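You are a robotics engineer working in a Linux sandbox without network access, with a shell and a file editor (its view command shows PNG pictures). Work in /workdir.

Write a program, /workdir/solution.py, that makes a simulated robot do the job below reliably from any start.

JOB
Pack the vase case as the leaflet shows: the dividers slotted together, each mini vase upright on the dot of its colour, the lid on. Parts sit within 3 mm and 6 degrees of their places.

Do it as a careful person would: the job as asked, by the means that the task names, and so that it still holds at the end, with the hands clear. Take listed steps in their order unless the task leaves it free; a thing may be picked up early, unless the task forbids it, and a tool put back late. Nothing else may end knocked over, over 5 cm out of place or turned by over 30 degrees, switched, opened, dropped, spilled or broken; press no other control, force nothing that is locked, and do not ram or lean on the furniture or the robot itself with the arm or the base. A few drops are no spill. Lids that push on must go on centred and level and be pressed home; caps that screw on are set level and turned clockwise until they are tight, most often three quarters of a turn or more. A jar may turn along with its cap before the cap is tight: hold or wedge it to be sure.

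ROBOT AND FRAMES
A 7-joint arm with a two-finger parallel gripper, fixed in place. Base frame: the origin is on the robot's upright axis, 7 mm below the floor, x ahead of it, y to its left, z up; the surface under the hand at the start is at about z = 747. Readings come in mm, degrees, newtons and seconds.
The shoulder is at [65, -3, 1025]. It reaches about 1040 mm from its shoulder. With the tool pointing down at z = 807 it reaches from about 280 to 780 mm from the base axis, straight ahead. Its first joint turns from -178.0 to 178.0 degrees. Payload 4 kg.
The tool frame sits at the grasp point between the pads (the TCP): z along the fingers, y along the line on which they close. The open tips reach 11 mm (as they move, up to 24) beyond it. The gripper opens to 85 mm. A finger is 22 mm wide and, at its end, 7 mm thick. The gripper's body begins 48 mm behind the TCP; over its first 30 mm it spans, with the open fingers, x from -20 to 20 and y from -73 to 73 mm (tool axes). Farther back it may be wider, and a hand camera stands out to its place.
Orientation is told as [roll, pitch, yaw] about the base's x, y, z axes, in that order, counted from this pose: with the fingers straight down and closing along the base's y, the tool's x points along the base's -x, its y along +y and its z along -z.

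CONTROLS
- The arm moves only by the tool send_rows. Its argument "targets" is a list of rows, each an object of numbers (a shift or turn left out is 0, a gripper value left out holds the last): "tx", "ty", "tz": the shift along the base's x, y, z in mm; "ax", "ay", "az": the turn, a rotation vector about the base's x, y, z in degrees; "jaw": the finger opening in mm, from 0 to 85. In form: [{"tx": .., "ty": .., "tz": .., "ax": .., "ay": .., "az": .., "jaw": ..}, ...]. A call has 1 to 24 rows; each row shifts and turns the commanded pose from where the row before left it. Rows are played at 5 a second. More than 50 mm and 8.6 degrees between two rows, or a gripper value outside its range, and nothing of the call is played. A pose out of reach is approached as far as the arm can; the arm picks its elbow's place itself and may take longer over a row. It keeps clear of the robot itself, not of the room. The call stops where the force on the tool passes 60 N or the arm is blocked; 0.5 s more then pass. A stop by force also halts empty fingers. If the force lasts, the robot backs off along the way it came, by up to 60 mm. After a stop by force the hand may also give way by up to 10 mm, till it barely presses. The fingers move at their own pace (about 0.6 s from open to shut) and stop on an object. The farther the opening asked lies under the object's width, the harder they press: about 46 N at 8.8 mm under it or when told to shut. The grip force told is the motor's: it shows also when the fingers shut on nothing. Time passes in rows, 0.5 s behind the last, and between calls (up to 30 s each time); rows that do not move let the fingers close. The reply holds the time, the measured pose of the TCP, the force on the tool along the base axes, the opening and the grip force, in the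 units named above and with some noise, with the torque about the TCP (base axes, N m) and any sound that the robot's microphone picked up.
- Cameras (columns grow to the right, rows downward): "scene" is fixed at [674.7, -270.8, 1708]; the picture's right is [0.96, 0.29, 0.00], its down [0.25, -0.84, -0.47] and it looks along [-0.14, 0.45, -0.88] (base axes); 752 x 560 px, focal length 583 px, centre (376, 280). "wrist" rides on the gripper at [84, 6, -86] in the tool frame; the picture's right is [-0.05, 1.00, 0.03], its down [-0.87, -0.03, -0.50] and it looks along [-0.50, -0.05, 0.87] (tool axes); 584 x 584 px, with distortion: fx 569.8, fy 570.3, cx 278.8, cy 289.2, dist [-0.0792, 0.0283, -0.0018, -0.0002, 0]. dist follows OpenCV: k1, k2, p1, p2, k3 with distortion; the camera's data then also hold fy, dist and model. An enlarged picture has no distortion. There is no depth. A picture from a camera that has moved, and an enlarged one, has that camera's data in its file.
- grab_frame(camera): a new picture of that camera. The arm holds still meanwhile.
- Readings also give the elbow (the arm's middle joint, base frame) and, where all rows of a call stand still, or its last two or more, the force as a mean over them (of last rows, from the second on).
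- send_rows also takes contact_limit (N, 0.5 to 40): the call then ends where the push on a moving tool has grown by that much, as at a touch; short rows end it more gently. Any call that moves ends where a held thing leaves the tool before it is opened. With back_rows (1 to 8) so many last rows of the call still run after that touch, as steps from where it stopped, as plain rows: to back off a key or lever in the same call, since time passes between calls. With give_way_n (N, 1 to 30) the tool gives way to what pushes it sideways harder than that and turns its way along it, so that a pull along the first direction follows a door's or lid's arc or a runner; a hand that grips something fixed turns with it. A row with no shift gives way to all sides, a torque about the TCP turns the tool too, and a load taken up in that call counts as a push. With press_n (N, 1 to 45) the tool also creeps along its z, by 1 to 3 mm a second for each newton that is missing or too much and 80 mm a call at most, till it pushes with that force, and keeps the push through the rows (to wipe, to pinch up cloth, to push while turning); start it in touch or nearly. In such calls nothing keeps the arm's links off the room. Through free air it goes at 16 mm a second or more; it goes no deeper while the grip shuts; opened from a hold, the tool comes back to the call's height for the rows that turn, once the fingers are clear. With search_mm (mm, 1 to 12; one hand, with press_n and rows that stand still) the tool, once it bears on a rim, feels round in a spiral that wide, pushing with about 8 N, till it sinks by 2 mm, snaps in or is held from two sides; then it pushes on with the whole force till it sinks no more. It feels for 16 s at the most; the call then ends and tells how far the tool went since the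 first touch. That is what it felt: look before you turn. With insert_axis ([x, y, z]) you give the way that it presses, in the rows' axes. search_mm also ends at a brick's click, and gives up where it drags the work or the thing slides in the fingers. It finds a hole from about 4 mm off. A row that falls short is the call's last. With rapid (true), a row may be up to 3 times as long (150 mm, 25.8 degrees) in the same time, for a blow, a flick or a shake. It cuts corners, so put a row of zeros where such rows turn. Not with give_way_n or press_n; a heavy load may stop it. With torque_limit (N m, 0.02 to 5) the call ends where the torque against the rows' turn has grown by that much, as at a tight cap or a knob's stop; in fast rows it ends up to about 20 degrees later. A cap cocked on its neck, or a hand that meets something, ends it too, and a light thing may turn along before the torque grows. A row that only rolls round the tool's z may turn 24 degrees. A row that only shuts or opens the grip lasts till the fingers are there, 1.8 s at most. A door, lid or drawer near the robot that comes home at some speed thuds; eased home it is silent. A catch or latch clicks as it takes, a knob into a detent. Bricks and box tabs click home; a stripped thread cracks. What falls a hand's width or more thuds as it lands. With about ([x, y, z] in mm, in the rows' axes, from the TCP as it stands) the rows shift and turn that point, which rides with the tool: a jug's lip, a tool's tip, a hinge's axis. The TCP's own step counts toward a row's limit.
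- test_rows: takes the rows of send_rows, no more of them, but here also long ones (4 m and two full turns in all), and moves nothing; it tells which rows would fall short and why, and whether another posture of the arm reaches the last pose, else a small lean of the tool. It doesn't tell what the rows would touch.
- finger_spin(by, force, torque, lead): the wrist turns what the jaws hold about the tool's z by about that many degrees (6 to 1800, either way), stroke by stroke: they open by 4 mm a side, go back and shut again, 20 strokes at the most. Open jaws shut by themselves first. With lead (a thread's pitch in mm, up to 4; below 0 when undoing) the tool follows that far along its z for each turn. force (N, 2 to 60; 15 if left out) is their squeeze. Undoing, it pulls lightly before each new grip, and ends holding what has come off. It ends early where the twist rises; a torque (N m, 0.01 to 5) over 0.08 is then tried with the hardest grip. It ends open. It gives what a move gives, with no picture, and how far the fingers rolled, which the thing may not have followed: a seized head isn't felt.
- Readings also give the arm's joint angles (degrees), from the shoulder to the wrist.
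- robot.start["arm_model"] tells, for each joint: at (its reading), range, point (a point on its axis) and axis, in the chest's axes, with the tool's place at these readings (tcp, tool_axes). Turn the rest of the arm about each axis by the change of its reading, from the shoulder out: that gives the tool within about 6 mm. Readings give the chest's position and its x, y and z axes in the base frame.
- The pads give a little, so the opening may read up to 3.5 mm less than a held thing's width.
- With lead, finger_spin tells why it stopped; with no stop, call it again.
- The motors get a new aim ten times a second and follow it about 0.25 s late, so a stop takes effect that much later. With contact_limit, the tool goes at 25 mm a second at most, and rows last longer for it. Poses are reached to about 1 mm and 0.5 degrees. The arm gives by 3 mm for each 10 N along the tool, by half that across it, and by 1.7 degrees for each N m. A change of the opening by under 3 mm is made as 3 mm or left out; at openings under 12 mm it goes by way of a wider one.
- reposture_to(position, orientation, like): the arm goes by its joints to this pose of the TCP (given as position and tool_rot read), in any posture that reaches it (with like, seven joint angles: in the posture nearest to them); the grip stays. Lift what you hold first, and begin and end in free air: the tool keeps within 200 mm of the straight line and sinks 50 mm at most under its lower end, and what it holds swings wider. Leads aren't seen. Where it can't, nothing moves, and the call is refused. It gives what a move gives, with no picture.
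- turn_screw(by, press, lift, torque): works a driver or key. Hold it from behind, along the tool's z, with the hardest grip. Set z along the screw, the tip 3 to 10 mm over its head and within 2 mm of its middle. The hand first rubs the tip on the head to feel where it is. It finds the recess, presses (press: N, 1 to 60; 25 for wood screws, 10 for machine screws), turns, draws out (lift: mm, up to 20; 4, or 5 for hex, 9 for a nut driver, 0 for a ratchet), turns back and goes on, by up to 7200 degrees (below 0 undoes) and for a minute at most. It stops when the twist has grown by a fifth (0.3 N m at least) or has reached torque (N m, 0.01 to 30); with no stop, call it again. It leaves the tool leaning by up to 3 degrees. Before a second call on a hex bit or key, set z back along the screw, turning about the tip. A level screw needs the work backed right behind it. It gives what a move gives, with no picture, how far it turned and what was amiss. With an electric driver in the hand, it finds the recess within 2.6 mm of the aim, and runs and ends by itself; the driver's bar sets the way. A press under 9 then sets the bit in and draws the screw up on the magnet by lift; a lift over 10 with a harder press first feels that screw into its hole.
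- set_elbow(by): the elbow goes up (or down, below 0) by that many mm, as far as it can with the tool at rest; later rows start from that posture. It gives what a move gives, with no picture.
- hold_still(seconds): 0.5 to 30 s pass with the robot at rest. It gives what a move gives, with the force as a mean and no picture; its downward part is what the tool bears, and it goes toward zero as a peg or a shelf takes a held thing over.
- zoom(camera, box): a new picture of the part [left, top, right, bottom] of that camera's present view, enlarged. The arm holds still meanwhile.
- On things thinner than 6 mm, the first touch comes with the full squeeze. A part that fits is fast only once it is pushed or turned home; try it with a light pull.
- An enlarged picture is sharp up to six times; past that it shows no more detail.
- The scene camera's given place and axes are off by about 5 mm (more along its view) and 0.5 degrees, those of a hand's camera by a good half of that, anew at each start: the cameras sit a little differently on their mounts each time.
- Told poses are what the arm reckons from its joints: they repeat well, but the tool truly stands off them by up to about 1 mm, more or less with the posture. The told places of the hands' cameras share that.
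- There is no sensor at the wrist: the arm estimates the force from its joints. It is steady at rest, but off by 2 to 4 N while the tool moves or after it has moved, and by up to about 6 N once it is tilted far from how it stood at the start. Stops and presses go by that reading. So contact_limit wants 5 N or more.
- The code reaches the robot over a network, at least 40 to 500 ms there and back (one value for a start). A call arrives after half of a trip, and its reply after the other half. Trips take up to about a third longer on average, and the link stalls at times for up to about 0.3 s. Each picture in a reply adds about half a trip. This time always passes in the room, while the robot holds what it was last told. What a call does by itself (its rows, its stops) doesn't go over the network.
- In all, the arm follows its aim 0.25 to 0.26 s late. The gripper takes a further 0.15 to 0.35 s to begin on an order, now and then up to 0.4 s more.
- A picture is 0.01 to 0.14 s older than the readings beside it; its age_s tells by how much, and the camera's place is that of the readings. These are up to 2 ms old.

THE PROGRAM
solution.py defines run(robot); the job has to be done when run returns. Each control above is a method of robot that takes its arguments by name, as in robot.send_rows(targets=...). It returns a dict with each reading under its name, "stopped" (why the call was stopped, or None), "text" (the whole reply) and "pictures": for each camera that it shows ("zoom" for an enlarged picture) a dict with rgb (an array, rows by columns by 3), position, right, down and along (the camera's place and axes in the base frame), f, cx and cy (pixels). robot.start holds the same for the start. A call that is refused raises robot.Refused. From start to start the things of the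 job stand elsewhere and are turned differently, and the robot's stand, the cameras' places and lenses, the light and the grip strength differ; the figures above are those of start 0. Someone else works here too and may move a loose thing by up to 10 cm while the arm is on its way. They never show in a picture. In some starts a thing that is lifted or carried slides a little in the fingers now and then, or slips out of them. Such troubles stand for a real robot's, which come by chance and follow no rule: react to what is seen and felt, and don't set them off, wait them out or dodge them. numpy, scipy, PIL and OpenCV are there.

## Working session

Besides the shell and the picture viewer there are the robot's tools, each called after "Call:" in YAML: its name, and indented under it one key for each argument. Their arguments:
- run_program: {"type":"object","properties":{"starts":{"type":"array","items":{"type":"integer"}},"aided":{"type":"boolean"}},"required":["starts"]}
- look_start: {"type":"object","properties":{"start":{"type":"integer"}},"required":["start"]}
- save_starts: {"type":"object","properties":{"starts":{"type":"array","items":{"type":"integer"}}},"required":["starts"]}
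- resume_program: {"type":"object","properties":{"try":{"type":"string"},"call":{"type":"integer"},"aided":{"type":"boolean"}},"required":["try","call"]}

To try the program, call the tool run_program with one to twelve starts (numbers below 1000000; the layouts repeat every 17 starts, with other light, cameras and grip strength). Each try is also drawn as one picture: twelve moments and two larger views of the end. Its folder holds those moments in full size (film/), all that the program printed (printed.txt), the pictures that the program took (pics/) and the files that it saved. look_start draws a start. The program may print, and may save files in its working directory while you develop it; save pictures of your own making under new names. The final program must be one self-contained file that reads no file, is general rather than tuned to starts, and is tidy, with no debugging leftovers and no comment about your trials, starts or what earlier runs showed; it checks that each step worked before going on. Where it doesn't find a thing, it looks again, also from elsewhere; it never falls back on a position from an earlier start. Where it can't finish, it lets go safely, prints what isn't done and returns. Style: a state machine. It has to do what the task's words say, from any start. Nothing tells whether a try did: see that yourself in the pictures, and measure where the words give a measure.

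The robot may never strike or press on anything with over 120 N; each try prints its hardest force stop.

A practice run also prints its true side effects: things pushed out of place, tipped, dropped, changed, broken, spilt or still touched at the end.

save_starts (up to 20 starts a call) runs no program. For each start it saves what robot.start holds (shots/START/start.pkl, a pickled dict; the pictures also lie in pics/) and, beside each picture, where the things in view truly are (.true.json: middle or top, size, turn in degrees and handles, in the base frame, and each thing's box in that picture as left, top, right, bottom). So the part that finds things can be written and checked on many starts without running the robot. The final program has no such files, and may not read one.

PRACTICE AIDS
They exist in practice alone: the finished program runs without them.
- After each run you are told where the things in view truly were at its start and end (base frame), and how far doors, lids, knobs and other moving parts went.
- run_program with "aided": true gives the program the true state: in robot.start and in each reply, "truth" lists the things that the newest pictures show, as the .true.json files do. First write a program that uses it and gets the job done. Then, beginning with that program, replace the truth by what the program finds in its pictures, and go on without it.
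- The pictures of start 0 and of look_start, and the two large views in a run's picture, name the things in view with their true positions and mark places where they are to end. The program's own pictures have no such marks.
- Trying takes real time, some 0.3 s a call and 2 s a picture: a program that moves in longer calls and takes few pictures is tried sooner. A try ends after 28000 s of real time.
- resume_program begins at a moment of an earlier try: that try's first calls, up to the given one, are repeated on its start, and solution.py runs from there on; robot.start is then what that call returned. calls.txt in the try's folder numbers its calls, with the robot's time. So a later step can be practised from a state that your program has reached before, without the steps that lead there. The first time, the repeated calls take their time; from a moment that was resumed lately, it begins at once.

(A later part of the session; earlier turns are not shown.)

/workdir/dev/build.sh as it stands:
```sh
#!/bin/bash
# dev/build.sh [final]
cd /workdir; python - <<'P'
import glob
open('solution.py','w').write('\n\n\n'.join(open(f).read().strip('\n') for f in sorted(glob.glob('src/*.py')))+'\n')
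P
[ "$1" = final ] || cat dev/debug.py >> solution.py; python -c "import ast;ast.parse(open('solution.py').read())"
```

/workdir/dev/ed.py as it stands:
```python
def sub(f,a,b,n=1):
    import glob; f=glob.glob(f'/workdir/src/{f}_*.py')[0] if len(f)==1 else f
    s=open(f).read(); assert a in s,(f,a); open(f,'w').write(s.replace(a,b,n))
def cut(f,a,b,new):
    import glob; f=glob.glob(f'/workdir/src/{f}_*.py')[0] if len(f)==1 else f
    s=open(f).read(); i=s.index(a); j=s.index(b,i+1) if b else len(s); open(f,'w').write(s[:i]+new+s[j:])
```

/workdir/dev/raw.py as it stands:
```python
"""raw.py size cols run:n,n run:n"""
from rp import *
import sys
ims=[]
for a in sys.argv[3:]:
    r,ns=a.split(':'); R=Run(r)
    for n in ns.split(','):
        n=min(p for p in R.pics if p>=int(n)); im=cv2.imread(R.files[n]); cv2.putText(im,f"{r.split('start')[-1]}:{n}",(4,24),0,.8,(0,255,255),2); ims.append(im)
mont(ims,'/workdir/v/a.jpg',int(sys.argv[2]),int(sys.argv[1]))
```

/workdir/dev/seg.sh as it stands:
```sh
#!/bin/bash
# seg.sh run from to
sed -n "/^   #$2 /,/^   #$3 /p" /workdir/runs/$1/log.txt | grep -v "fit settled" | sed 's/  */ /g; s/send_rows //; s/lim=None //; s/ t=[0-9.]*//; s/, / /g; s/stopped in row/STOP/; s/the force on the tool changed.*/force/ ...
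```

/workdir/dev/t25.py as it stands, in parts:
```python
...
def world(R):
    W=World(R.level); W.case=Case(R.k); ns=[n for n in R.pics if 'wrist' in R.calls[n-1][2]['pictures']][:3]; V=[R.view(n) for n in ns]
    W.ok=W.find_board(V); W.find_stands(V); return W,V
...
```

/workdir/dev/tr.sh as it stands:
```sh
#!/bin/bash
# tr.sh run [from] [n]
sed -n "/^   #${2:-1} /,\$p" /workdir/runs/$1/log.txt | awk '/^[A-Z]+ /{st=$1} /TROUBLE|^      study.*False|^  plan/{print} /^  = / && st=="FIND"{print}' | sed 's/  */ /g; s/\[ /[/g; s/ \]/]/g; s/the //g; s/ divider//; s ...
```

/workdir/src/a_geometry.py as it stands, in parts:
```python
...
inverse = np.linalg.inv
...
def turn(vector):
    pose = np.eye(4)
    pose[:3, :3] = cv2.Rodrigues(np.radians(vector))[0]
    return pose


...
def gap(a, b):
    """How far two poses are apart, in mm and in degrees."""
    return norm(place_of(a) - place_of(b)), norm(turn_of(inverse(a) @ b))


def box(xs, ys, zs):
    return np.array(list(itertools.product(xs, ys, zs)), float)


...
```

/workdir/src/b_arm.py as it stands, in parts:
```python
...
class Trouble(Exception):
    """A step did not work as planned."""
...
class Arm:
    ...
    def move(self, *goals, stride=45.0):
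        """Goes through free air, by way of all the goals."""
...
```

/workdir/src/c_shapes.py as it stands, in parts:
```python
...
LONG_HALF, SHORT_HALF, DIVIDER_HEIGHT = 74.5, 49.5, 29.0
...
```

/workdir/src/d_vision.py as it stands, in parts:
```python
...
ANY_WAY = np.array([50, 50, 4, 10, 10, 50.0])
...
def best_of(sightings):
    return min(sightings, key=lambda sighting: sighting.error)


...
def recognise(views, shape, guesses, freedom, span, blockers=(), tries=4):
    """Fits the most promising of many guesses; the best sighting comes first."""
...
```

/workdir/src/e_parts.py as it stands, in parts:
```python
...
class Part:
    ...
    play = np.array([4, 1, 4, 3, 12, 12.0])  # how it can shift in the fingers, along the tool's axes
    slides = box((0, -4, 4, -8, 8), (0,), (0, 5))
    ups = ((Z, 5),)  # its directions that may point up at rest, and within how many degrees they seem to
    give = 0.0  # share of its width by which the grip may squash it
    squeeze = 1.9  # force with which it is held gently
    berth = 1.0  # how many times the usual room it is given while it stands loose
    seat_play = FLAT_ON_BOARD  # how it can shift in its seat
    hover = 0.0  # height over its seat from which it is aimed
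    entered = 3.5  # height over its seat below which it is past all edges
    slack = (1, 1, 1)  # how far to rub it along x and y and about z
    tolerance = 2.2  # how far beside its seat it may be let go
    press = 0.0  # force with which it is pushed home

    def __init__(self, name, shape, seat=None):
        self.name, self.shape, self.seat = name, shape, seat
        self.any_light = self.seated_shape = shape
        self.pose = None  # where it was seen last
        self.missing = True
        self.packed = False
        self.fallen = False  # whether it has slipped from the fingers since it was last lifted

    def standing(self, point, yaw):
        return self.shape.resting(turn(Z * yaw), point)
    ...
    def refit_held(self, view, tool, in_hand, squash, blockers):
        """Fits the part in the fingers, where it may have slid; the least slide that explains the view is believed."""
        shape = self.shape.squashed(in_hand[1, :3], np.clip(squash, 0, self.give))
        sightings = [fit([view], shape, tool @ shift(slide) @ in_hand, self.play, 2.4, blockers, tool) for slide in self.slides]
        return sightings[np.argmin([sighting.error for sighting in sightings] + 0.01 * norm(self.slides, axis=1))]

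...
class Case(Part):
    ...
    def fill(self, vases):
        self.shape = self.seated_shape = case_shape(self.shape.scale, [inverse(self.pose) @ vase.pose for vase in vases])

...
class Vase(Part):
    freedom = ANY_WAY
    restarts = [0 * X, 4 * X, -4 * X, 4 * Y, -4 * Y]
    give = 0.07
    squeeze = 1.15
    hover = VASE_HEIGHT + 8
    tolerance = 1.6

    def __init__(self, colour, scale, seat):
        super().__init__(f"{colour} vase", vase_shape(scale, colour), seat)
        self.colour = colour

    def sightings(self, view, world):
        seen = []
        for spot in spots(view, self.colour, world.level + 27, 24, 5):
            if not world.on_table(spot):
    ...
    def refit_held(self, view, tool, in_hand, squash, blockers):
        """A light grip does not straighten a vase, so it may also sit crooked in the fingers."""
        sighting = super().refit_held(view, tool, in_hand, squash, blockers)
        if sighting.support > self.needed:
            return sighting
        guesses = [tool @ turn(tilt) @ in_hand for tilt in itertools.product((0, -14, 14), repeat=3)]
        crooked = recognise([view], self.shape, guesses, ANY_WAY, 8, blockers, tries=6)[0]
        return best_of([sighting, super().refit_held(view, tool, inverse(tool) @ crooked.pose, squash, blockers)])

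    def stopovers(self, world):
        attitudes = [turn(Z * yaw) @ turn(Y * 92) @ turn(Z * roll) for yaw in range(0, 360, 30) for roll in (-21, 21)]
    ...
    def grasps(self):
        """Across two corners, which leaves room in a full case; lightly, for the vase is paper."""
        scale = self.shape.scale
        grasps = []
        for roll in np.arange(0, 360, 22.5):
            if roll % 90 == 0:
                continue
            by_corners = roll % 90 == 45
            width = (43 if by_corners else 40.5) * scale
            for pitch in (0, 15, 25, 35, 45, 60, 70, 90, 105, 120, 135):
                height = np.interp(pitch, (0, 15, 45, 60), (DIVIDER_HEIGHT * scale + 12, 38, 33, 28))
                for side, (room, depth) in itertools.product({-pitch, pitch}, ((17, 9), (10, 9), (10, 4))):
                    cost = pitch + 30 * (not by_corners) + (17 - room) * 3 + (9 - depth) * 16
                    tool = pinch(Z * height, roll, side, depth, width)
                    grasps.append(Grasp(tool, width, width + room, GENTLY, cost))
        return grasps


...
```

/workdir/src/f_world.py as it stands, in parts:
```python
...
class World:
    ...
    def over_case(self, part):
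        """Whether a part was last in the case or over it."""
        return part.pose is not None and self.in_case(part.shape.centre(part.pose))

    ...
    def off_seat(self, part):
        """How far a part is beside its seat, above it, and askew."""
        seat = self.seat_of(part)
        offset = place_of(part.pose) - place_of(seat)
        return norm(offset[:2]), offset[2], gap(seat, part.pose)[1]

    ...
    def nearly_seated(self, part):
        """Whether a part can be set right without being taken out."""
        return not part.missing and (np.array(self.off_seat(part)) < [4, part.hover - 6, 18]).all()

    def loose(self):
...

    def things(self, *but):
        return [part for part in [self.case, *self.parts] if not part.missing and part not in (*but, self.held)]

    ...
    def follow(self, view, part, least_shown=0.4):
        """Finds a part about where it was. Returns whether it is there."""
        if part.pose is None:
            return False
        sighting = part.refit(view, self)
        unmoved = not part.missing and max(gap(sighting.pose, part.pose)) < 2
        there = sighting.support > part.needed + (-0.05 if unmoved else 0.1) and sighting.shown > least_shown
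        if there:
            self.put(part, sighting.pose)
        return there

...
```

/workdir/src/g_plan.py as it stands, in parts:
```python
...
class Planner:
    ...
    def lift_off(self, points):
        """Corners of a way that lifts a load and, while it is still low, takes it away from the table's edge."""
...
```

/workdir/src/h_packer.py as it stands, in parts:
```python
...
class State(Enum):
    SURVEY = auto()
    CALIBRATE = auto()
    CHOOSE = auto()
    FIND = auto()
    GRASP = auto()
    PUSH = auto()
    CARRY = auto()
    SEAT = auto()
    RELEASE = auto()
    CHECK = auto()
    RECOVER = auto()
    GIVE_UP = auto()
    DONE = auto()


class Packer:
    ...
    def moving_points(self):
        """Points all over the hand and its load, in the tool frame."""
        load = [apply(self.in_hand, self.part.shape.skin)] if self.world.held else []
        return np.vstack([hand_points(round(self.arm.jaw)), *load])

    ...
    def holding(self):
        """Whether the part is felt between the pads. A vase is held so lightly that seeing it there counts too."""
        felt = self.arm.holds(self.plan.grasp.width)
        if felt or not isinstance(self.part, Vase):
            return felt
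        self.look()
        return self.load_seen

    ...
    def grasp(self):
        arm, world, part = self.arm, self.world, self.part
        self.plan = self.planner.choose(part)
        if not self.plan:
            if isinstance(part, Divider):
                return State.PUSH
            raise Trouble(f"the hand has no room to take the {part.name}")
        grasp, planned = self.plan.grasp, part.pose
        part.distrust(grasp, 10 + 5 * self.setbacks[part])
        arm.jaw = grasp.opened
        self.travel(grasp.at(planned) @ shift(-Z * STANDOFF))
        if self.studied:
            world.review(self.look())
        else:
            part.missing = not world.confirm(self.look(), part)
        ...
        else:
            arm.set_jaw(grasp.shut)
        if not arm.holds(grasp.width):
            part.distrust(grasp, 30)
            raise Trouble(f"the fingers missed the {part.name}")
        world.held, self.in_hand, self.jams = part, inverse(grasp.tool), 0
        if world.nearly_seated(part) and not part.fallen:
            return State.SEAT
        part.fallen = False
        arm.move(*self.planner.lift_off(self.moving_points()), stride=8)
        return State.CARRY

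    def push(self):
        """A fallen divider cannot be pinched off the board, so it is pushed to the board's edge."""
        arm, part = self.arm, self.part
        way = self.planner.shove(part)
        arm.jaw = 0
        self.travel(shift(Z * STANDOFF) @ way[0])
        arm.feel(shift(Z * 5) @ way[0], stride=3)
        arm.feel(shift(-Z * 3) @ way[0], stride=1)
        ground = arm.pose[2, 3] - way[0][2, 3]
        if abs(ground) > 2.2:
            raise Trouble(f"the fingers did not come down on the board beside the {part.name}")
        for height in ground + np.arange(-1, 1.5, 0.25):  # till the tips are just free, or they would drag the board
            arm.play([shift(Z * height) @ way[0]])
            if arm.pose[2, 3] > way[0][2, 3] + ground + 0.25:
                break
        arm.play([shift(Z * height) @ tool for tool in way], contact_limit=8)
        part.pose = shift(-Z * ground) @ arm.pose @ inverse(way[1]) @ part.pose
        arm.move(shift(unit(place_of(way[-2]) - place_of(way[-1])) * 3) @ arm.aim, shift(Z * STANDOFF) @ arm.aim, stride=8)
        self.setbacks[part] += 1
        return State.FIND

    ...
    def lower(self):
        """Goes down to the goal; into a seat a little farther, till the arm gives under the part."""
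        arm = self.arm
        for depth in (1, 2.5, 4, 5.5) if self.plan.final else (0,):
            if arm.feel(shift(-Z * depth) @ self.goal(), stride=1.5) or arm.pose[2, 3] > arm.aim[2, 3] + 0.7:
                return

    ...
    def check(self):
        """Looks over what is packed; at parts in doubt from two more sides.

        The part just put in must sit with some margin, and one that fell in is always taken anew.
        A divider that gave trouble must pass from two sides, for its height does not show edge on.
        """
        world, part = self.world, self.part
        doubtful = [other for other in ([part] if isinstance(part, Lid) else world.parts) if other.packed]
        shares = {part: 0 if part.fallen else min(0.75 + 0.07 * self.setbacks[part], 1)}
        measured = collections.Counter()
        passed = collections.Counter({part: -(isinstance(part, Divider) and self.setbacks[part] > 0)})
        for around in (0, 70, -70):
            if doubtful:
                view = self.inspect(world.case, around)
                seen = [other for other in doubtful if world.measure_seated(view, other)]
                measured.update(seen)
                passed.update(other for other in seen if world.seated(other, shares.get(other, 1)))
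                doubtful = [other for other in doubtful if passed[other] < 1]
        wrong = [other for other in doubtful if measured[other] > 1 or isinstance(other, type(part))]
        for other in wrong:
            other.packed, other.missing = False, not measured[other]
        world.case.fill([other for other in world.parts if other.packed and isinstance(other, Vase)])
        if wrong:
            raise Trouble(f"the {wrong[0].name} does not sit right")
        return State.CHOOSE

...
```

View /workdir/v/a.jpg

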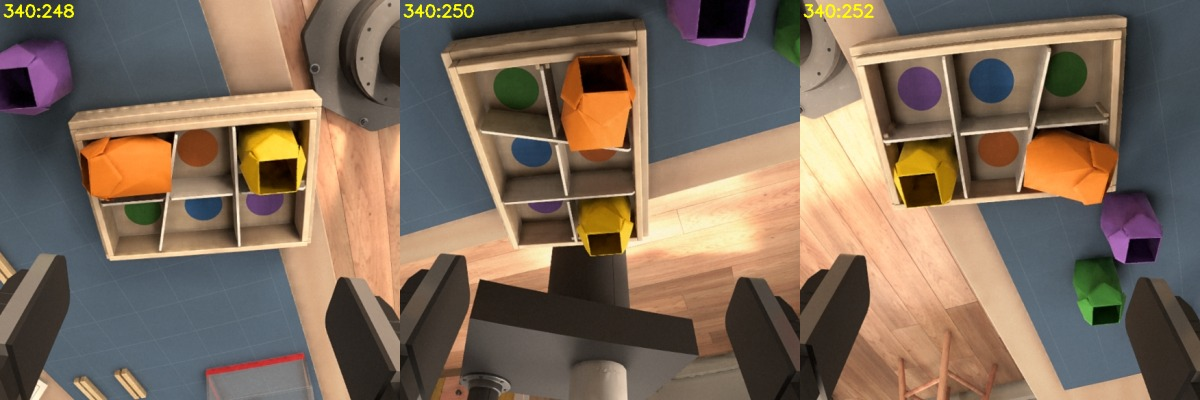

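```bash
cd /workdir/dev; python - <<'P'
from ed import sub, cut
sub('e','''        if sighting.support > self.needed:
            return sighting
        guesses = [tool @ turn(tilt) @ in_hand for tilt in itertools.product((0, -14, 14), repeat=3)]
        crooked = recognise([view], self.shape, guesses, ANY_WAY, 8, blockers, tries=6)[0]
        return best_of([sighting, super().refit_held(view, tool, inverse(tool) @ crooked.pose, squash, blockers)])
''','''        if sighting.support > self.needed:
            return sighting
        guesses = [tool @ turn(tilt) @ in_hand for tilt in itertools.product((0, -14, 14), repeat=3)]
        rough = recognise([view], self.shape, guesses, ANY_WAY, 8, blockers, tries=6)[0]
        crooked = super().refit_held(view, tool, inverse(tool) @ rough.pose, squash, blockers)
        return crooked if crooked.support > 0.85 and crooked.shown > 0.7 else sighting
''')
sub('e','''    squeeze = 1.15
''','''    squeeze = 1.15
    slides = box((0, -4, 4, -8, 8), (0,), (0, 5, -3))
    depths = (0.5, 2)
''')
sub('e','''    entered = 3.5  #''','''    depths = (1, 2.5, 4, 5.5)  # how far past its seat it is lowered, step by step, till it is felt to bear
    entered = 3.5  #''')
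sub('h','for depth in (1, 2.5, 4, 5.5) if','for depth in self.part.depths if')
sub('e','''            if roll % 90 == 0:
                continue
            by_corners = roll % 90 == 45
            width = (43 if by_corners else 40.5) * scale
            for pitch in (0, 15, 25, 35, 45, 60, 70, 90, 105, 120, 135):
                height = np.interp(pitch, (0, 15, 45, 60), (DIVIDER_HEIGHT * scale + 12, 38, 33, 28))
                for side, (room, depth) in itertools.product({-pitch, pitch}, ((17, 9), (10, 9), (10, 4))):
                    cost = pitch + 30 * (not by_corners) + (17 - room) * 3 + (9 - depth) * 16
''','''            off_corner = abs(roll % 90 - 45)
            width = {0: 43, 22.5: 40.5, 45: 44.6}[off_corner] * scale
            heights = [35 * scale] * 4 if off_corner == 45 else (DIVIDER_HEIGHT * scale + 12, 38, 33, 28)
            for pitch in (0, 15, 25, 35, 45, 60, 70, 90, 105, 120, 135):
                height = np.interp(pitch, (0, 15, 45, 60), heights)
                for side, (room, depth) in itertools.product({-pitch, pitch}, ((17, 9), (10, 9), (10, 4))):
                    cost = pitch + 0.06 * off_corner ** 2 + (17 - room) * 3 + (9 - depth) * 16
''')
sub('e','"""Across two corners, which leaves room','"""Best across two corners, which leaves room')
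sub('f','''        unmoved = not part.missing and max(gap(sighting.pose, part.pose)) < 2
        there = sighting.support > part.needed + (-0.05 if unmoved else 0.1) and sighting.shown > least_shown
''','''        moved = math.inf if part.missing else max(gap(sighting.pose, part.pose))
        needed = part.needed + (-0.15 if moved < 0.6 else -0.05 if moved < 2 else 0.1)
        there = sighting.support > needed and sighting.shown > least_shown
''')
sub('f','''        return not part.missing and (np.array(self.off_seat(part)) < [4, part.hover - 6, 18]).all()
''','''        if part.missing or part.in_the_way:
            return False
        return (np.array(self.off_seat(part)) < [4, part.hover - 6, 18]).all()
''')
sub('e','''since it was last lifted
''','''since it was last lifted
        self.in_the_way = False  # whether it has to leave its seat, so that an earlier part can be set right
''')
sub('h','''        if not self.plan:
            if isinstance(part, Divider):
                return State.PUSH
            raise''','''        if not self.plan:
            if isinstance(part, Divider):
                return State.MAKE_ROOM if world.over_case(part) and world.packed_vases() else State.PUSH
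            raise''')
sub('h','''        part.fallen = False
''','''        part.fallen = part.in_the_way = False
''')
sub('h','''    def push(self):
''','''    def make_room(self):
        """A divider that was knocked askew is out of reach between the vases, so the last of them comes out again."""
        vase = self.world.packed_vases()[-1]
        vase.packed, vase.in_the_way = False, True
        return State.CHOOSE

    def push(self):
''')
sub('h','''    PUSH = auto()
''','''    MAKE_ROOM = auto()
    PUSH = auto()
''')
sub('h','world.case.fill([other for other in world.parts if other.packed and isinstance(other, Vase)])','world.case.fill(world.packed_vases())')
sub('f','''    def things(self, *but):
''','''    def packed_vases(self):
        return [part for part in self.parts if part.packed and isinstance(part, Vase)]

    def things(self, *but):
''')
P
cat res.py | cut -c1-240; grep -n "^CHOOSE\|^   #76[0-9] " ../runs/052_start343/log.txt | grep -A2 "#76[0-3] " | cut -c1-80
```

```text
"""res.py RUN NPACKED [LAST]: appends a dev preamble that restores the calibration; stops once LAST parts are packed"""
import sys,re,glob,os
os.system('/workdir/dev/build.sh')
d=glob.glob('/workdir/runs/'+sys.argv[1])[0]; m=re.findall(r'CAL \[(.*?)\] \[(.*?)\] \[(.*?)\].*?float64\((.*?)\)',open(d+'/log.txt').read())[-1]
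six=[float(x) for x in (m[0]+' '+m[1]).split()]; p=[float(x) for x in m[2].split()]; k=float(m[3]); N=int(sys.argv[2]); LAST=int(sys.argv[3]) if len(sys.argv)>3 else N+1
open('/workdir/solution.py','a').write(f'''

class Packer(Packer):
    def __init__(s, robot):
        robot.start = dict(robot.start, pictures=robot.grab_frame(camera="wrist")["pictures"])
        super().__init__(robot); s.correction = displacement(np.array({six})); s.world.level = {p[2]}; s.world.case = Case({k})
        log("CAL [{m[0]}] [{m[1]}] [{m[2]}] float64({k})")
        s.arm.jaw = min(s.arm.opening, 85); s.arm.move(s.arm.drawn_in(shift(Z * 60) @ s.arm.aim)); s.arm.set_jaw(0); s.arm.set_jaw(0); s.arm.set_jaw(85)
    def calibrate(s):
        W = s.world; v = s.inspect(W.case); W.unpack_kit(v, W.case.pose, {k}); W.find_board(s.overview); W.find_stands(s.overview)
        for p in W.parts[:{N}]: W.put(p, W.case.pose @ p.seat); p.packed = True
        if {N} == 2 and not W.measure_seated(v, W.parts[1]):
            a, b = W.parts[1:3]; a.seat, b.seat = b.seat, a.seat; W.put(a, W.case.pose @ a.seat)
        W.case.fill([p for p in W.parts if p.packed and isinstance(p, Vase)]); s.take_stock()
        p = W.parts[{N}]; s.setbacks[p] = 1
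        if p.missing:
            T = [t for t in s.robot.grab_frame(camera="scene")["truth"] if (p.name.split() + [""])[-3 if p.name != "lid" else 0] in t["name"]]
            if T: p.pose = shift(max(T, key=lambda t: t["tilt"])["centre"])
        return State.CHOOSE
    def choose(s):
        return State.DONE if sum(p.packed for p in s.world.parts) >= {LAST} else super().choose()
''')
1544:   #760 pic 118
1551:   #761 send_rows n=1 lim=None t=1210.0 p=[447.7, 104.0, 998.5] r=[-1.1, 0.
1552:   #762 send_rows n=1 lim=None t=1210.9 p=[447.7, 104.0, 998.5] r=[-1.1, 0.
1553:   #763 reposture_to n=0 lim=None t=1212.0 p=[447.6, 104.0, 999.5] r=[-1.1,
1554:   #764 send_rows n=4 lim=None t=1213.5 p=[446.7, 103.7, 1028.8] r=[-1.1, 0
1555:CHOOSE blue vase cpu 112
```

```bash
cd /workdir/dev; sed -i 's/^        return State.CHOOSE$/        s.part = W.parts[{N} - 1]; return State.CHECK if {N} > 3 else State.CHOOSE/' res.py; python res.py 052_start343 7 9
```

```text
(no output)
```

Call:
resume_program:
  try: "052_start343"
  call: 764
  aided: true

```text
start 343: the program ran to its end; ended at 1741 s after 320 calls; force stops 0; side effects: none; picture: runs/053_start343/film.png
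truly, at the start (base frame, mm): vase case middle [435.0, 126.0, 764.0], turned 135.0 degrees; long divider middle [640.0, 266.0, 763.0], turned 130.0 degrees; short divider middle [486.0, 382.0, 763.0], turned 129.0 degrees; short divider middle [534.0, 395.0, 763.0], turned 131.0 degrees; red mini vase middle [733.0, 63.0, 775.0], turned 172.0 degrees; orange mini vase middle [695.0, -4.0, 775.0], turned -107.0 degrees; yellow mini vase middle [504.0, 33.0, 775.0], turned 5.0 degrees; green mini vase middle [835.0, 15.0, 775.0], turned -124.0 degrees; blue mini vase middle [691.0, -190.0, 775.0], turned -99.0 degrees; purple mini vase middle [750.0, 156.0, 775.0], turned -41.0 degrees; clear case lid middle [347.0, 369.0, 779.0], turned -4.0 degrees; blue project board middle [569.0, 180.0, 748.0], turned -51.0 degrees; vase case leaflet middle [868.0, 309.0, 872.0], turned -53.0 degrees
truly, at the end (base frame, mm): vase case middle [436.0, 126.0, 764.0], turned 134.0 degrees; long divider middle [437.0, 126.0, 768.0], turned 134.0 degrees; short divider middle [454.0, 108.0, 768.0], turned -136.0 degrees; short divider middle [420.0, 143.0, 768.0], turned -136.0 degrees; red mini vase middle [453.0, 72.0, 781.0], turned -136.0 degrees; orange mini vase middle [419.0, 107.0, 781.0], turned -136.0 degrees; yellow mini vase middle [385.0, 146.0, 781.0], turned -43.0 degrees; green mini vase middle [489.0, 106.0, 781.0], turned -46.0 degrees; blue mini vase middle [454.0, 143.0, 781.0], turned 44.0 degrees; purple mini vase middle [420.0, 177.0, 781.0], turned 44.0 degrees; clear case lid middle [347.0, 369.0, 779.0], turned -4.0 degrees; blue project board middle [569.0, 180.0, 748.0], turned -51.0 degrees
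```

```bash
cd /workdir/dev; python res.py 052_start340 4 6
```

```text
(no output)
```

Call:
resume_program:
  try: "052_start340"
  call: 246
  aided: true

```text
start 340: the program ran to its end; ended at 5073 s after 1912 calls; force stops 0; side effects: none; picture: runs/054_start340/film.png
truly, at the start (base frame, mm): vase case middle [475.0, 169.0, 772.0], turned -155.0 degrees; long divider middle [606.0, 319.0, 770.0], turned 131.0 degrees; short divider middle [444.0, 452.0, 770.0], turned 117.0 degrees; short divider middle [495.0, 483.0, 770.0], turned 146.0 degrees; red mini vase middle [715.0, 19.0, 783.0], turned -30.0 degrees; orange mini vase middle [775.0, 183.0, 783.0], turned -117.0 degrees; yellow mini vase middle [601.0, -50.0, 783.0], turned 179.0 degrees; green mini vase middle [612.0, 54.0, 783.0], turned -64.0 degrees; blue mini vase middle [822.0, 112.0, 783.0], turned 175.0 degrees; purple mini vase middle [604.0, 125.0, 783.0], turned -69.0 degrees; clear case lid middle [287.0, 450.0, 787.0], turned 124.0 degrees; blue project board middle [545.0, 268.0, 756.0], turned -51.0 degrees
truly, at the end (base frame, mm): vase case middle [479.0, 168.0, 772.0], turned -155.0 degrees; long divider middle [280.0, 477.0, 831.0], turned 57.0 degrees; short divider middle [293.0, 496.0, 840.0], turned -123.0 degrees; short divider middle [406.0, 569.0, 770.0], turned 60.0 degrees; red mini vase middle [715.0, 19.0, 783.0], turned -30.0 degrees; orange mini vase middle [529.0, 396.0, 783.0], turned 0.0 degrees; yellow mini vase middle [430.0, 325.0, 783.0], turned -90.0 degrees; green mini vase middle [612.0, 54.0, 783.0], turned -64.0 degrees; blue mini vase middle [823.0, 112.0, 783.0], turned 175.0 degrees; purple mini vase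 middle [604.0, 125.0, 783.0], turned -69.0 degrees; clear case lid middle [287.0, 450.0, 787.0], turned 124.0 degrees
Not done: long divider, first short divider, second short divider, yellow vase, orange vase, red vase, purple vase, blue vase, green vase, lid
```

```bash
cd /workdir; dev/build.sh; for d in $(ls runs | tail -2); do echo $d; dev/tr.sh $d 1 24; done
```

```text
053_start343
 #21 check: first does not sit right
 = first [417 143 754] ERR [-1 -0 0] yaw 0 lean 0/2
 = purple vase [417 178 754] ERR [-0 -0 0] yaw 0 lean 0/0
 plan [0 0 53] pitch 0 w 42 bank 0 False [645 135 748]
 = first [417 143 754] ERR [-1 0 0] yaw -0 lean 0/1
 plan [25 -0 37] pitch 0 w 2 bank 0 True [418 142 754]
 = purple vase [644 135 748] ERR [-0 -0 0] yaw 0 lean 0/0
 plan [0 0 53] pitch 0 w 42 bank 0 True [419 177 754]
 = blue vase [535 259 748] ERR [-0 -0 0] yaw -0 lean 0/0
 plan [0 0 53] pitch 0 w 42 bank 0 True [453 142 754]
 = green vase [834 14 748] ERR [-0 -0 0] yaw 0 lean 0/0
 plan [-3 3 55] pitch 15 w 42 bank 0 True [487 106 754]
054_start340
 #21 check: second does not sit right
 = orange vase [509 157 778] ERR [0 -0 -0] yaw 16 lean 61/62
 plan [-9 0 44] pitch 45 w 44 bank 0 False [405 565 755]
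 #56 carry: orange vase is no longer in fingers
 = second [496 180 761] ERR [0 -1 -0] yaw 0 lean 0/0
 plan [25 -0 38] pitch 0 w 2 bank 0 True [497 179 761]
 #98 check: second does not sit right
 study second False 0
 = second [496 180 761] ERR [0 -0 -0] yaw 0 lean 0/0
 #113 grasp: second is no longer where it was
 plan [-25 0 38] pitch 0 w 2 bank 0 True [496 180 761]
 study second False 0
 study second False 0
 study second False 0
 study second False 0
 = second [345 382 755] ERR [-105 222 -6] yaw -80 lean 0/2
 #189 push: second cannot be pushed to an edge
 study second False 0
 = second [332 373 755] ERR [-118 213 -6] yaw -80 lean 0/2
 #214 push: second cannot be pushed to an edge
 study second False 0
 = second [332 372 755] ERR [-118 212 -6] yaw -80 lean 0/2
 #228 push: second cannot be pushed to an edge
 study second False 0
```

```bash
cd /workdir; dev/seg.sh 054_start340 48 58 110 | grep -v "^ \(review\|fit\|follow\)" | awk '/n=1 p=/{k=substr($3,1,6) substr($4,1,3) substr($5,1,3); if (k==p) next; p=k} {print}'; dev/seg.sh 054_start340 84 116 110 | grep -v "^ \(review\|fit\)" | grep -v "n=[0-9]* p=" | head -60; cd dev; python raw.py 400 3 054_start340:$(grep -o "#[0-9]* pic" ../runs/054_start340/log.txt | tr -d '#a-z ' | awk '$1==56 || ($1>88 && $1<100) || $1==113' | head -6 | paste -sd,)
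```

```text
 #48 n=1 p=[542.8 162.9 808.7] r=[-10.0 -15.5 -159.4] F=[-0.2 -0.2 1.9] w=46.8 1.7N 
 #50 n=4 p=[543.2 163.1 832.6] r=[-10.0 -15.5 -159.4] F=[0.1 -0.7 -1.1] w=46.3 0.0N 
 plan [-9.21 0. 44.06] pitch 45 w 44.4 bank 0.0 False [405. 565. 755.27]
CARRY orange vase cpu 17
 #51 n=22 p=[409.9 557.5 862.5] r=[0.2 45.0 -59.8] F=[-1.8 -0.8 -0.5] w=46.3 0.1N 
 #52 n=1 p=[410.1 557.2 862.6] r=[0.2 44.9 -59.9] F=[-1.7 -0.6 -0.6] w=46.3 0.0N 
 #56 pic 16
 load orange est [0. 0. 0.] [0. 0. 0.] sup 0.11 true [-327.36 -90.88 -250.4 ] 60 /0.2 KEPT
 TROUBLE #56 carry: the orange vase is no longer in the fingers
 = orange vase [405.87 564.43 818.78] ERR [-125.23 399.45 53.67] yaw 12.9 lean 0.2/60
 = case [475.11 168.89 755.18] ERR [ 1.11 -2.11 -0.44] yaw -0.5 lean 0.0/0
RECOVER orange vase cpu 17
 plan [25. -0. 38.2] pitch 0 w 2.0 bank 0.0 True [497.76 179.22 761.15]
SEAT second short divider cpu 28
 #86 n=2 lim=6.0 p=[487.1 201.6 799.2] r=[0.3 0.1 -65.4] F=[0.1 0.0 -0.4] w=1.9 85.1N 
 #87 pic 23
 load second est [ 0. 0.11 -0. ] [0. 0. 0.01] sup 0.75 true [ 1.48 -0.13 -0.04] 0 /0.4 
 confirm case sup 1.00 shown 0.33 d [-0.1 1.5 -0.1] [-0.1 -0. 0.2]
 follow case sup 1.00 shown 0.33 d [-0.1 1.5 -0.1] [-0.1 -0. 0.2]
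 #88 n=12 lim=8.0 p=[487.2 201.6 799.1] r=[0.2 0.1 -65.4] F=[-0.1 -1.1 -0.2] w=1.9 84.6N STOP 8: force
 seated [-1.73 -0.02 -0.23] [-0.21 -0.14 -0.11]
RELEASE second short divider cpu 29
CHECK second short divider cpu 29
 #94 pic 24
 follow case sup 0.83 shown 0.98 d [-0.3 0.1 0.2] [ 0.1 0. -0. ]
 sits long ok 0.99 [-0. 0.1 0. ] [-0. -0. 0.1]
 sits first ok 1.00 [0. 0.6 0. ] [0. 0. 0.1]
 sits second ok 0.64 [0. 0.8 0. ] [-0. 0. -5.4]
 sits yellow ok 0.93 [ 0.4 -0. -0. ] [0. 0. 0.6]
 #96 pic 25
 follow case sup 0.84 shown 0.97 d [ 0.2 -0.1 0.1] [-0. -0. -0.]
 sits second OFF 0.74 [ 0. 0.8 -0. ] [-0. 0. -5.6]
 #98 pic 26
 follow case sup 0.84 shown 0.97 d [ 0.1 0.2 -0.2] [ 0.1 -0. 0.1]
 sits second OFF 0.71 [0. 0.8 0. ] [-0. -0. -5.5]
 TROUBLE #98 check: the second short divider does not sit right
 = second short divider [496.16 180.4 761.18] ERR [ 0.16 -0.61 -0.38] yaw 0.2 lean 0.1/0
 = case [474.28 170.34 755.2 ] ERR [ 0.28 0.32 -0.42] yaw -0.3 lean 0.1/0
RECOVER second short divider cpu 30
CHOOSE second short divider cpu 30
FIND second short divider cpu 30
 #104 pic 27
 #106 pic 28
 #108 pic 29
 #110 pic 30
 study second short divider False 0.63
 = second short divider [496.16 180.4 761.18] ERR [ 0.16 -0.61 -0.38] yaw 0.2 lean 0.1/0
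GRASP second short divider cpu 38
 #113 pic 31
 spot second sup 0.61 shown 0.48 d [-4.1 -0. -0. ] [0. 0. 0.]
 TROUBLE #113 grasp: the second short divider is no longer where it was
 plan [-25. 0. 38.2] pitch 0 w 2.0 bank 0.0 True [496.9 180.74 761.18]
RECOVER second short divider cpu 40Traceback (most recent call last):
  File "/workdir/dev/raw.py", line 6, in <module>
    r,ns=a.split(':'); R=Run(r)
                         ~~~^^^
  File "/workdir/dev/rp.py", line 10, in __init__
    p=dict(s.start['pictures']['wrist'],rgb=np.zeros((584,584,3),np.uint8)); s.mount=inverse(s.tool(s.start))@View(p).told
           ~~~~~~~~~~~~~~~~~~~^^^^^^^^^
KeyError: 'wrist'
```

View /workdir/v/a.jpg

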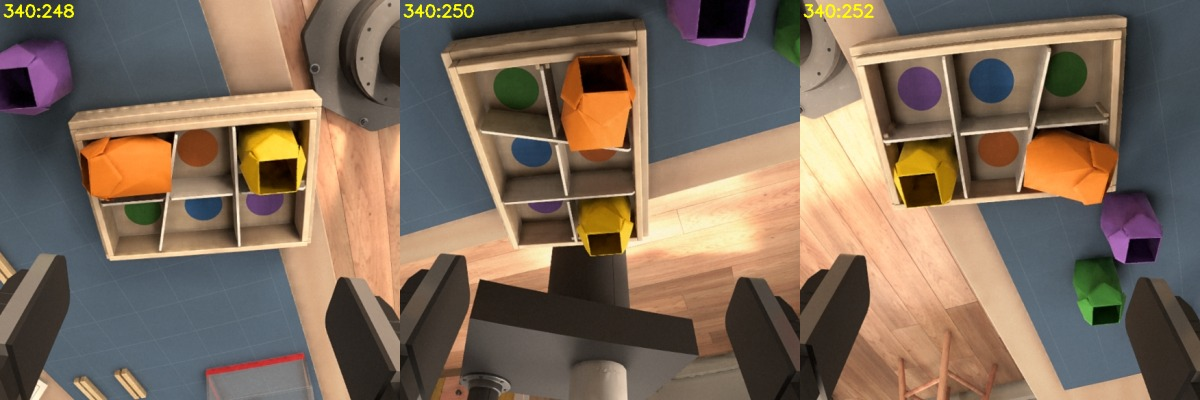

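```bash
cd /workdir/dev; python - <<'P'
from ed import sub, cut
sub('h','''        arm.move(*self.planner.lift_off(self.moving_points()), stride=8)
''','''        arm.move(*self.planner.lift_off(self.moving_points()), stride=8)
        if not self.holding():
            part.squeeze = min(part.squeeze + 0.7, 3)
            raise Trouble(f"the {part.name} did not come along")
''')
sub('h','''        """The next part of the leaflet, unless a later one has fallen into the case."""
        world, loose = self.world, self.world.loose()
        fallen = [part for part in loose if world.over_case(part) and not world.nearly_seated(part)]
        self.part = next(iter(fallen[::-1] + loose), None)
''','''        """The next part of the leaflet, unless a later one has fallen out of sight or lies in the case."""
        world, loose = self.world, self.world.loose()
        lost = [part for part in loose if part.fallen and part.missing]
        astray = [part for part in loose if world.over_case(part) and not world.nearly_seated(part)]
        self.part = next(iter(lost + astray[::-1] + loose), None)
''')
P
sed -i "s/p=dict(s.start\['pictures'\]\['wrist'\],/p=dict((s.start['pictures'] or s.calls[0][2]['pictures'])['wrist'],/" rp.py; python res.py 052_start340 4 6
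```

```text
(no output)
```

Call:
resume_program:
  try: "052_start340"
  call: 246
  aided: true

```text
start 340: the program ran to its end; ended at 1139 s after 404 calls; force stops 0; side effects: none; picture: runs/055_start340/film.png
truly, at the start (base frame, mm): vase case middle [475.0, 169.0, 772.0], turned -155.0 degrees; long divider middle [606.0, 319.0, 770.0], turned 131.0 degrees; short divider middle [444.0, 452.0, 770.0], turned 117.0 degrees; short divider middle [495.0, 483.0, 770.0], turned 146.0 degrees; red mini vase middle [715.0, 19.0, 783.0], turned -30.0 degrees; orange mini vase middle [775.0, 183.0, 783.0], turned -117.0 degrees; yellow mini vase middle [601.0, -50.0, 783.0], turned 179.0 degrees; green mini vase middle [612.0, 54.0, 783.0], turned -64.0 degrees; blue mini vase middle [822.0, 112.0, 783.0], turned 175.0 degrees; purple mini vase middle [604.0, 125.0, 783.0], turned -69.0 degrees; clear case lid middle [287.0, 450.0, 787.0], turned 124.0 degrees; blue project board middle [545.0, 268.0, 756.0], turned -51.0 degrees
truly, at the end (base frame, mm): vase case middle [479.0, 181.0, 772.0], turned -162.0 degrees; long divider middle [479.0, 180.0, 776.0], turned -162.0 degrees; short divider middle [455.0, 172.0, 776.0], turned -72.0 degrees; short divider middle [502.0, 188.0, 776.0], turned 108.0 degrees; red mini vase middle [487.0, 157.0, 789.0], turned -71.0 degrees; orange mini vase middle [534.0, 171.0, 789.0], turned 18.0 degrees; yellow mini vase middle [440.0, 141.0, 789.0], turned -161.0 degrees; green mini vase middle [612.0, 54.0, 783.0], turned -64.0 degrees; blue mini vase middle [822.0, 112.0, 783.0], turned 175.0 degrees; purple mini vase middle [604.0, 125.0, 783.0], turned -69.0 degrees; clear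 case lid middle [287.0, 450.0, 787.0], turned 124.0 degrees; blue project board middle [545.0, 268.0, 756.0], turned -51.0 degrees; vase case leaflet middle [787.0, 478.0, 880.0], turned -37.0 degrees
```

```bash
cd /workdir; dev/build.sh; for d in $(ls runs | tail -1); do echo $d; dev/tr.sh $d 1 30; done
```

```text
055_start340
 #21 check: second does not sit right
 = orange vase [509 157 778] ERR [0 -0 -0] yaw 17 lean 60/62
 #55 grasp: orange vase did not come along
 plan [-9 0 44] pitch 45 w 44 bank 0 False [405 565 755]
 #70 check: orange vase does not sit right
 = orange vase [509 160 778] ERR [0 -0 0] yaw 11 lean 59/60
 #121 grasp: orange vase did not come along
 plan [-9 0 44] pitch 45 w 44 bank 0 False [405 565 755]
 #136 check: orange vase does not sit right
 = orange vase [510 164 775] ERR [0 -0 -0] yaw 3 lean 52/52
 plan [-9 0 44] pitch 45 w 44 bank 0 False [405 565 755]
 = second [502 189 761] ERR [0 0 -0] yaw 0 lean 0/0
 plan [25 -0 38] pitch 0 w 2 bank 0 True [502 188 761]
 = orange vase [404 564 755] ERR [0 0 -0] yaw -0 lean 0/0
 plan [0 0 54] pitch 0 w 42 bank 0 True [534 171 761]
 = red vase [714 18 755] ERR [-0 -0 -0] yaw -0 lean 0/0
 plan [0 0 54] pitch 0 w 42 bank 0 True [487 156 761]
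```

```bash
cd /workdir; cp -r src /tmp/src_bak8; ls runs/051_start331 runs/051_start331/film | head -40 | tr '\n' ' '; cat dev/t29.py | cut -c1-200
awk 'length>120{print FILENAME": "FNR": "length}' src/*.py | wc -l; python -m pyflakes --version; python -m black --version; python -m pycodestyle --version
```

```text
runs/051_start331: calls.pkl calls.txt film film.png fits.pkl log.txt pics printed.txt solution.py  runs/051_start331/film: 00_0s.png 01_35s.png 02_83s.png 03_147s.png 04_243s.png 05_342s.png 06_498s.png 07_684s.png 08_889s.png 09_1095s.png 10_1282s.png 11_1499s.png """stats of the seat measurements"""
import re,glob,sys,numpy as np,collections
D=collections.defaultdict(list)
for p in sys.argv[1].split():
  for f in glob.glob(f'/workdir/runs/{p}*/log.txt'):
    seen=set()
    for m in re.finditer(r'sits (\w+) (\w+) (\S+) \[(.*?)\] \[(.*?)\]',open(f).read()):
        if m[1] in seen or float(m[3])<.35: continue
        seen.add(m[1]); k=m[1] if m[1] in('lid','long') else 'short' if m[1] in('first','second') else 'vase'
        D[k].append((np.linalg.norm(np.array(m[4].split(),float)),np.linalg.norm(np.array(m[5].split(),float))))
np.set_printoptions(precision=1,suppress=True)
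for k,v in D.items(): v=np.array(v); print(k,len(v),np.median(v,0),np.sort(v[:,0])[-7:],np.sort(v[:,1])[-5:])
31
python3.13: No module named pyflakes
python3.13: No module named black
python3.13: No module named pycodestyle
```

```bash
cd /workdir; sed -n 1,40p src/a_geometry.py; awk 'length>120{print substr(FILENAME,5,1)":"FNR": "$0}' src/*.py
```

```text
"""Packs the vase case: long divider, short dividers, six vases, lid.

Every part is found by fitting a model of its edges to pictures of the wrist
camera. A state machine (Packer) takes each part through find, grasp, carry,
seat, release and check. Units are mm, degrees and newtons; poses are 4 x 4
matrices in the base frame.
"""
import collections
import contextlib
import copy
import functools
import heapq
import itertools
import math
from dataclasses import dataclass, replace
from enum import Enum, auto

import cv2
import numpy as np
from scipy import ndimage
from scipy.optimize import least_squares, linear_sum_assignment
from scipy.spatial import ConvexHull
from scipy.spatial.transform import Rotation

VASE_ORDER = ("yellow", "orange", "red", "purple", "blue", "green")  # steps 4 and 5 of the leaflet
TABLE_HEIGHT = 747.0  # as the job gives it; good for the first looks only

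# ---------------------------------------------------------------- geometry

X, Y, Z = np.eye(3)
DOWN = np.diag([-1.0, 1.0, -1.0, 1.0])  # the tool at roll = pitch = yaw = 0
inverse = np.linalg.inv
norm = np.linalg.norm


def shift(vector):
    pose = np.eye(4)
    pose[:3, 3] = vector
    return pose

b:90:             elbow = shift(self.shoulder) @ turn(Z * (self.joints[0] - self.joints[2])) @ shift(self.upper_arm * unit(Z + X / 5))
c:127:     groups = [Edges("dot", dots, 4.0), Edges("wood", prism_edges(body, 0.4, LEDGE - 0.9), 3.0), Edges("light", tops, 5.0),
c:154:     return [Shape(scale, solids, [edges], folds=2) for edges in (faces, Edges("", rims, 2.5), Edges("light", strips, 2.0))]
d:49:         other.lines = self.lines[sample(other.blind, np.linspace(self.lines[:, 0], self.lines[:, 1], 9)).mean(axis=0) < 0.8]
d:171:         shown = [outline[view.shows(apply(pose, shape.points[outline]), blockers)] for view, outline in zip(views, outlines)]
d:179:             self.planes[own], self.weights[own], self.grain[own] = edges_near(views[number], shape, pose, span, shown[number])
d:246:     a, b = (view.rays(view.lines[norm(view.lines[:, 1] - view.lines[:, 0], axis=1) > 1.5 * least]) for view in (first, second))
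d:252:         return view.eye + rays * ((planes @ (other.eye - view.eye))[:, None] / np.where(rates == 0, 1e-12, rates))[..., None]
d:283:         return cv2.GaussianBlur(strength, (0, 0), reach / step) / (cv2.GaussianBlur(framed, (0, 0), reach / step) + 1e-3)
e:70:         return world.settled(view, self, best_of(fit([view], self.shape, self.pose @ shift(step), self.freedom, 3.5, blockers)
e:82:         sightings = [fit([view], shape, tool @ shift(slide) @ in_hand, self.play, 2.4, blockers, tool) for slide in self.slides]
e:136:         self.shape = self.seated_shape = case_shape(self.shape.scale, [inverse(self.pose) @ vase.pose for vase in vases])
e:191:                 edges.append(shift((a + b) / 2) @ turn(Z * heading(b - a)) @ turn(Y * (angle_between(unit(b - a), Z) - 90)))
e:201:         return [seen for sighting in rough for seen in best([sighting.pose @ change for change in changes], self.half, tries=2)]
e:223:                 grasps.append(Grasp(twin @ pinch((-x, 0, top), 0, pitch, 15, 2), 2, max(13, 1.5 * abs(bank)), 0, cost, bank))
e:233:         """Where the side of the shut fingers can push it when it lies flat, and one step of that; from under its middle."""
f:65:         """The stands are the narrow strips of wood on the board. Of one that seems too narrow, either side may be hidden."""
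f:66:         grid = np.stack(np.meshgrid(*(np.arange(8 - half, half - 8, 1.5) for half in self.board_half), STAND_HEIGHT), axis=-1)[:, :, 0]
f:72:         self.stands = [prism(cv2.boxPoints((middle, [max(side, 2 * STAND_WIDTH - side) for side in size], yaw)), 0, STAND_HEIGHT)
f:84:         self.parts += [Divider(f"{which} short divider", scale, floor @ shift(X * x * scale) @ turn(Z * 90), crosswise=True)
f:86:         self.parts += [Vase(colour, scale, shift(CELLS[self.case.colours.index(colour)] * scale)) for colour in VASE_ORDER]
f:101:         """How far a frame on the board is from standing just short of its front or a side, with its x pointing over the edge."""
f:265:         seated = best_of(fit([view], part.seated_shape, seat, part.seat_play, span, blockers, axes=seat) for span in (3, 8))
f:283:         slope = [(side * 900, y + back, z) for side in (-1, 1) for back, z in ((5, -9), (200, 265), (400, 265), (400, -9))]
f:293:             near = points[norm(points - part.shape.centre(part.pose), axis=1) < part.shape.radius + berth * max(nearest, 0)]
g:108:         """Pushes a flat divider in thought. For each step: where its frame gets to, its room there, and the tool's way."""
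g:122:         """The tool's way for the first of a few pushes that bring an end of a fallen divider out over the board's edge."""
g:139:                         heapq.heappush(queue, (cost + 1.5 * self.world.off_brink(moved), next(order), cost, moved, first or way))
h:127:         """Finds the board and all loose things in the overview; the dividers last, for the lid's edges resemble them."""
h:152:             views = [self.look_at(near, 230 + part.shape.radius + 60 * (len(places) > 1), *wish) for wish in STUDY_VIEWS]
h:286:         arm.move(shift(unit(place_of(way[-2]) - place_of(way[-1])) * 3) @ arm.aim, shift(Z * STANDOFF) @ arm.aim, stride=8)
```

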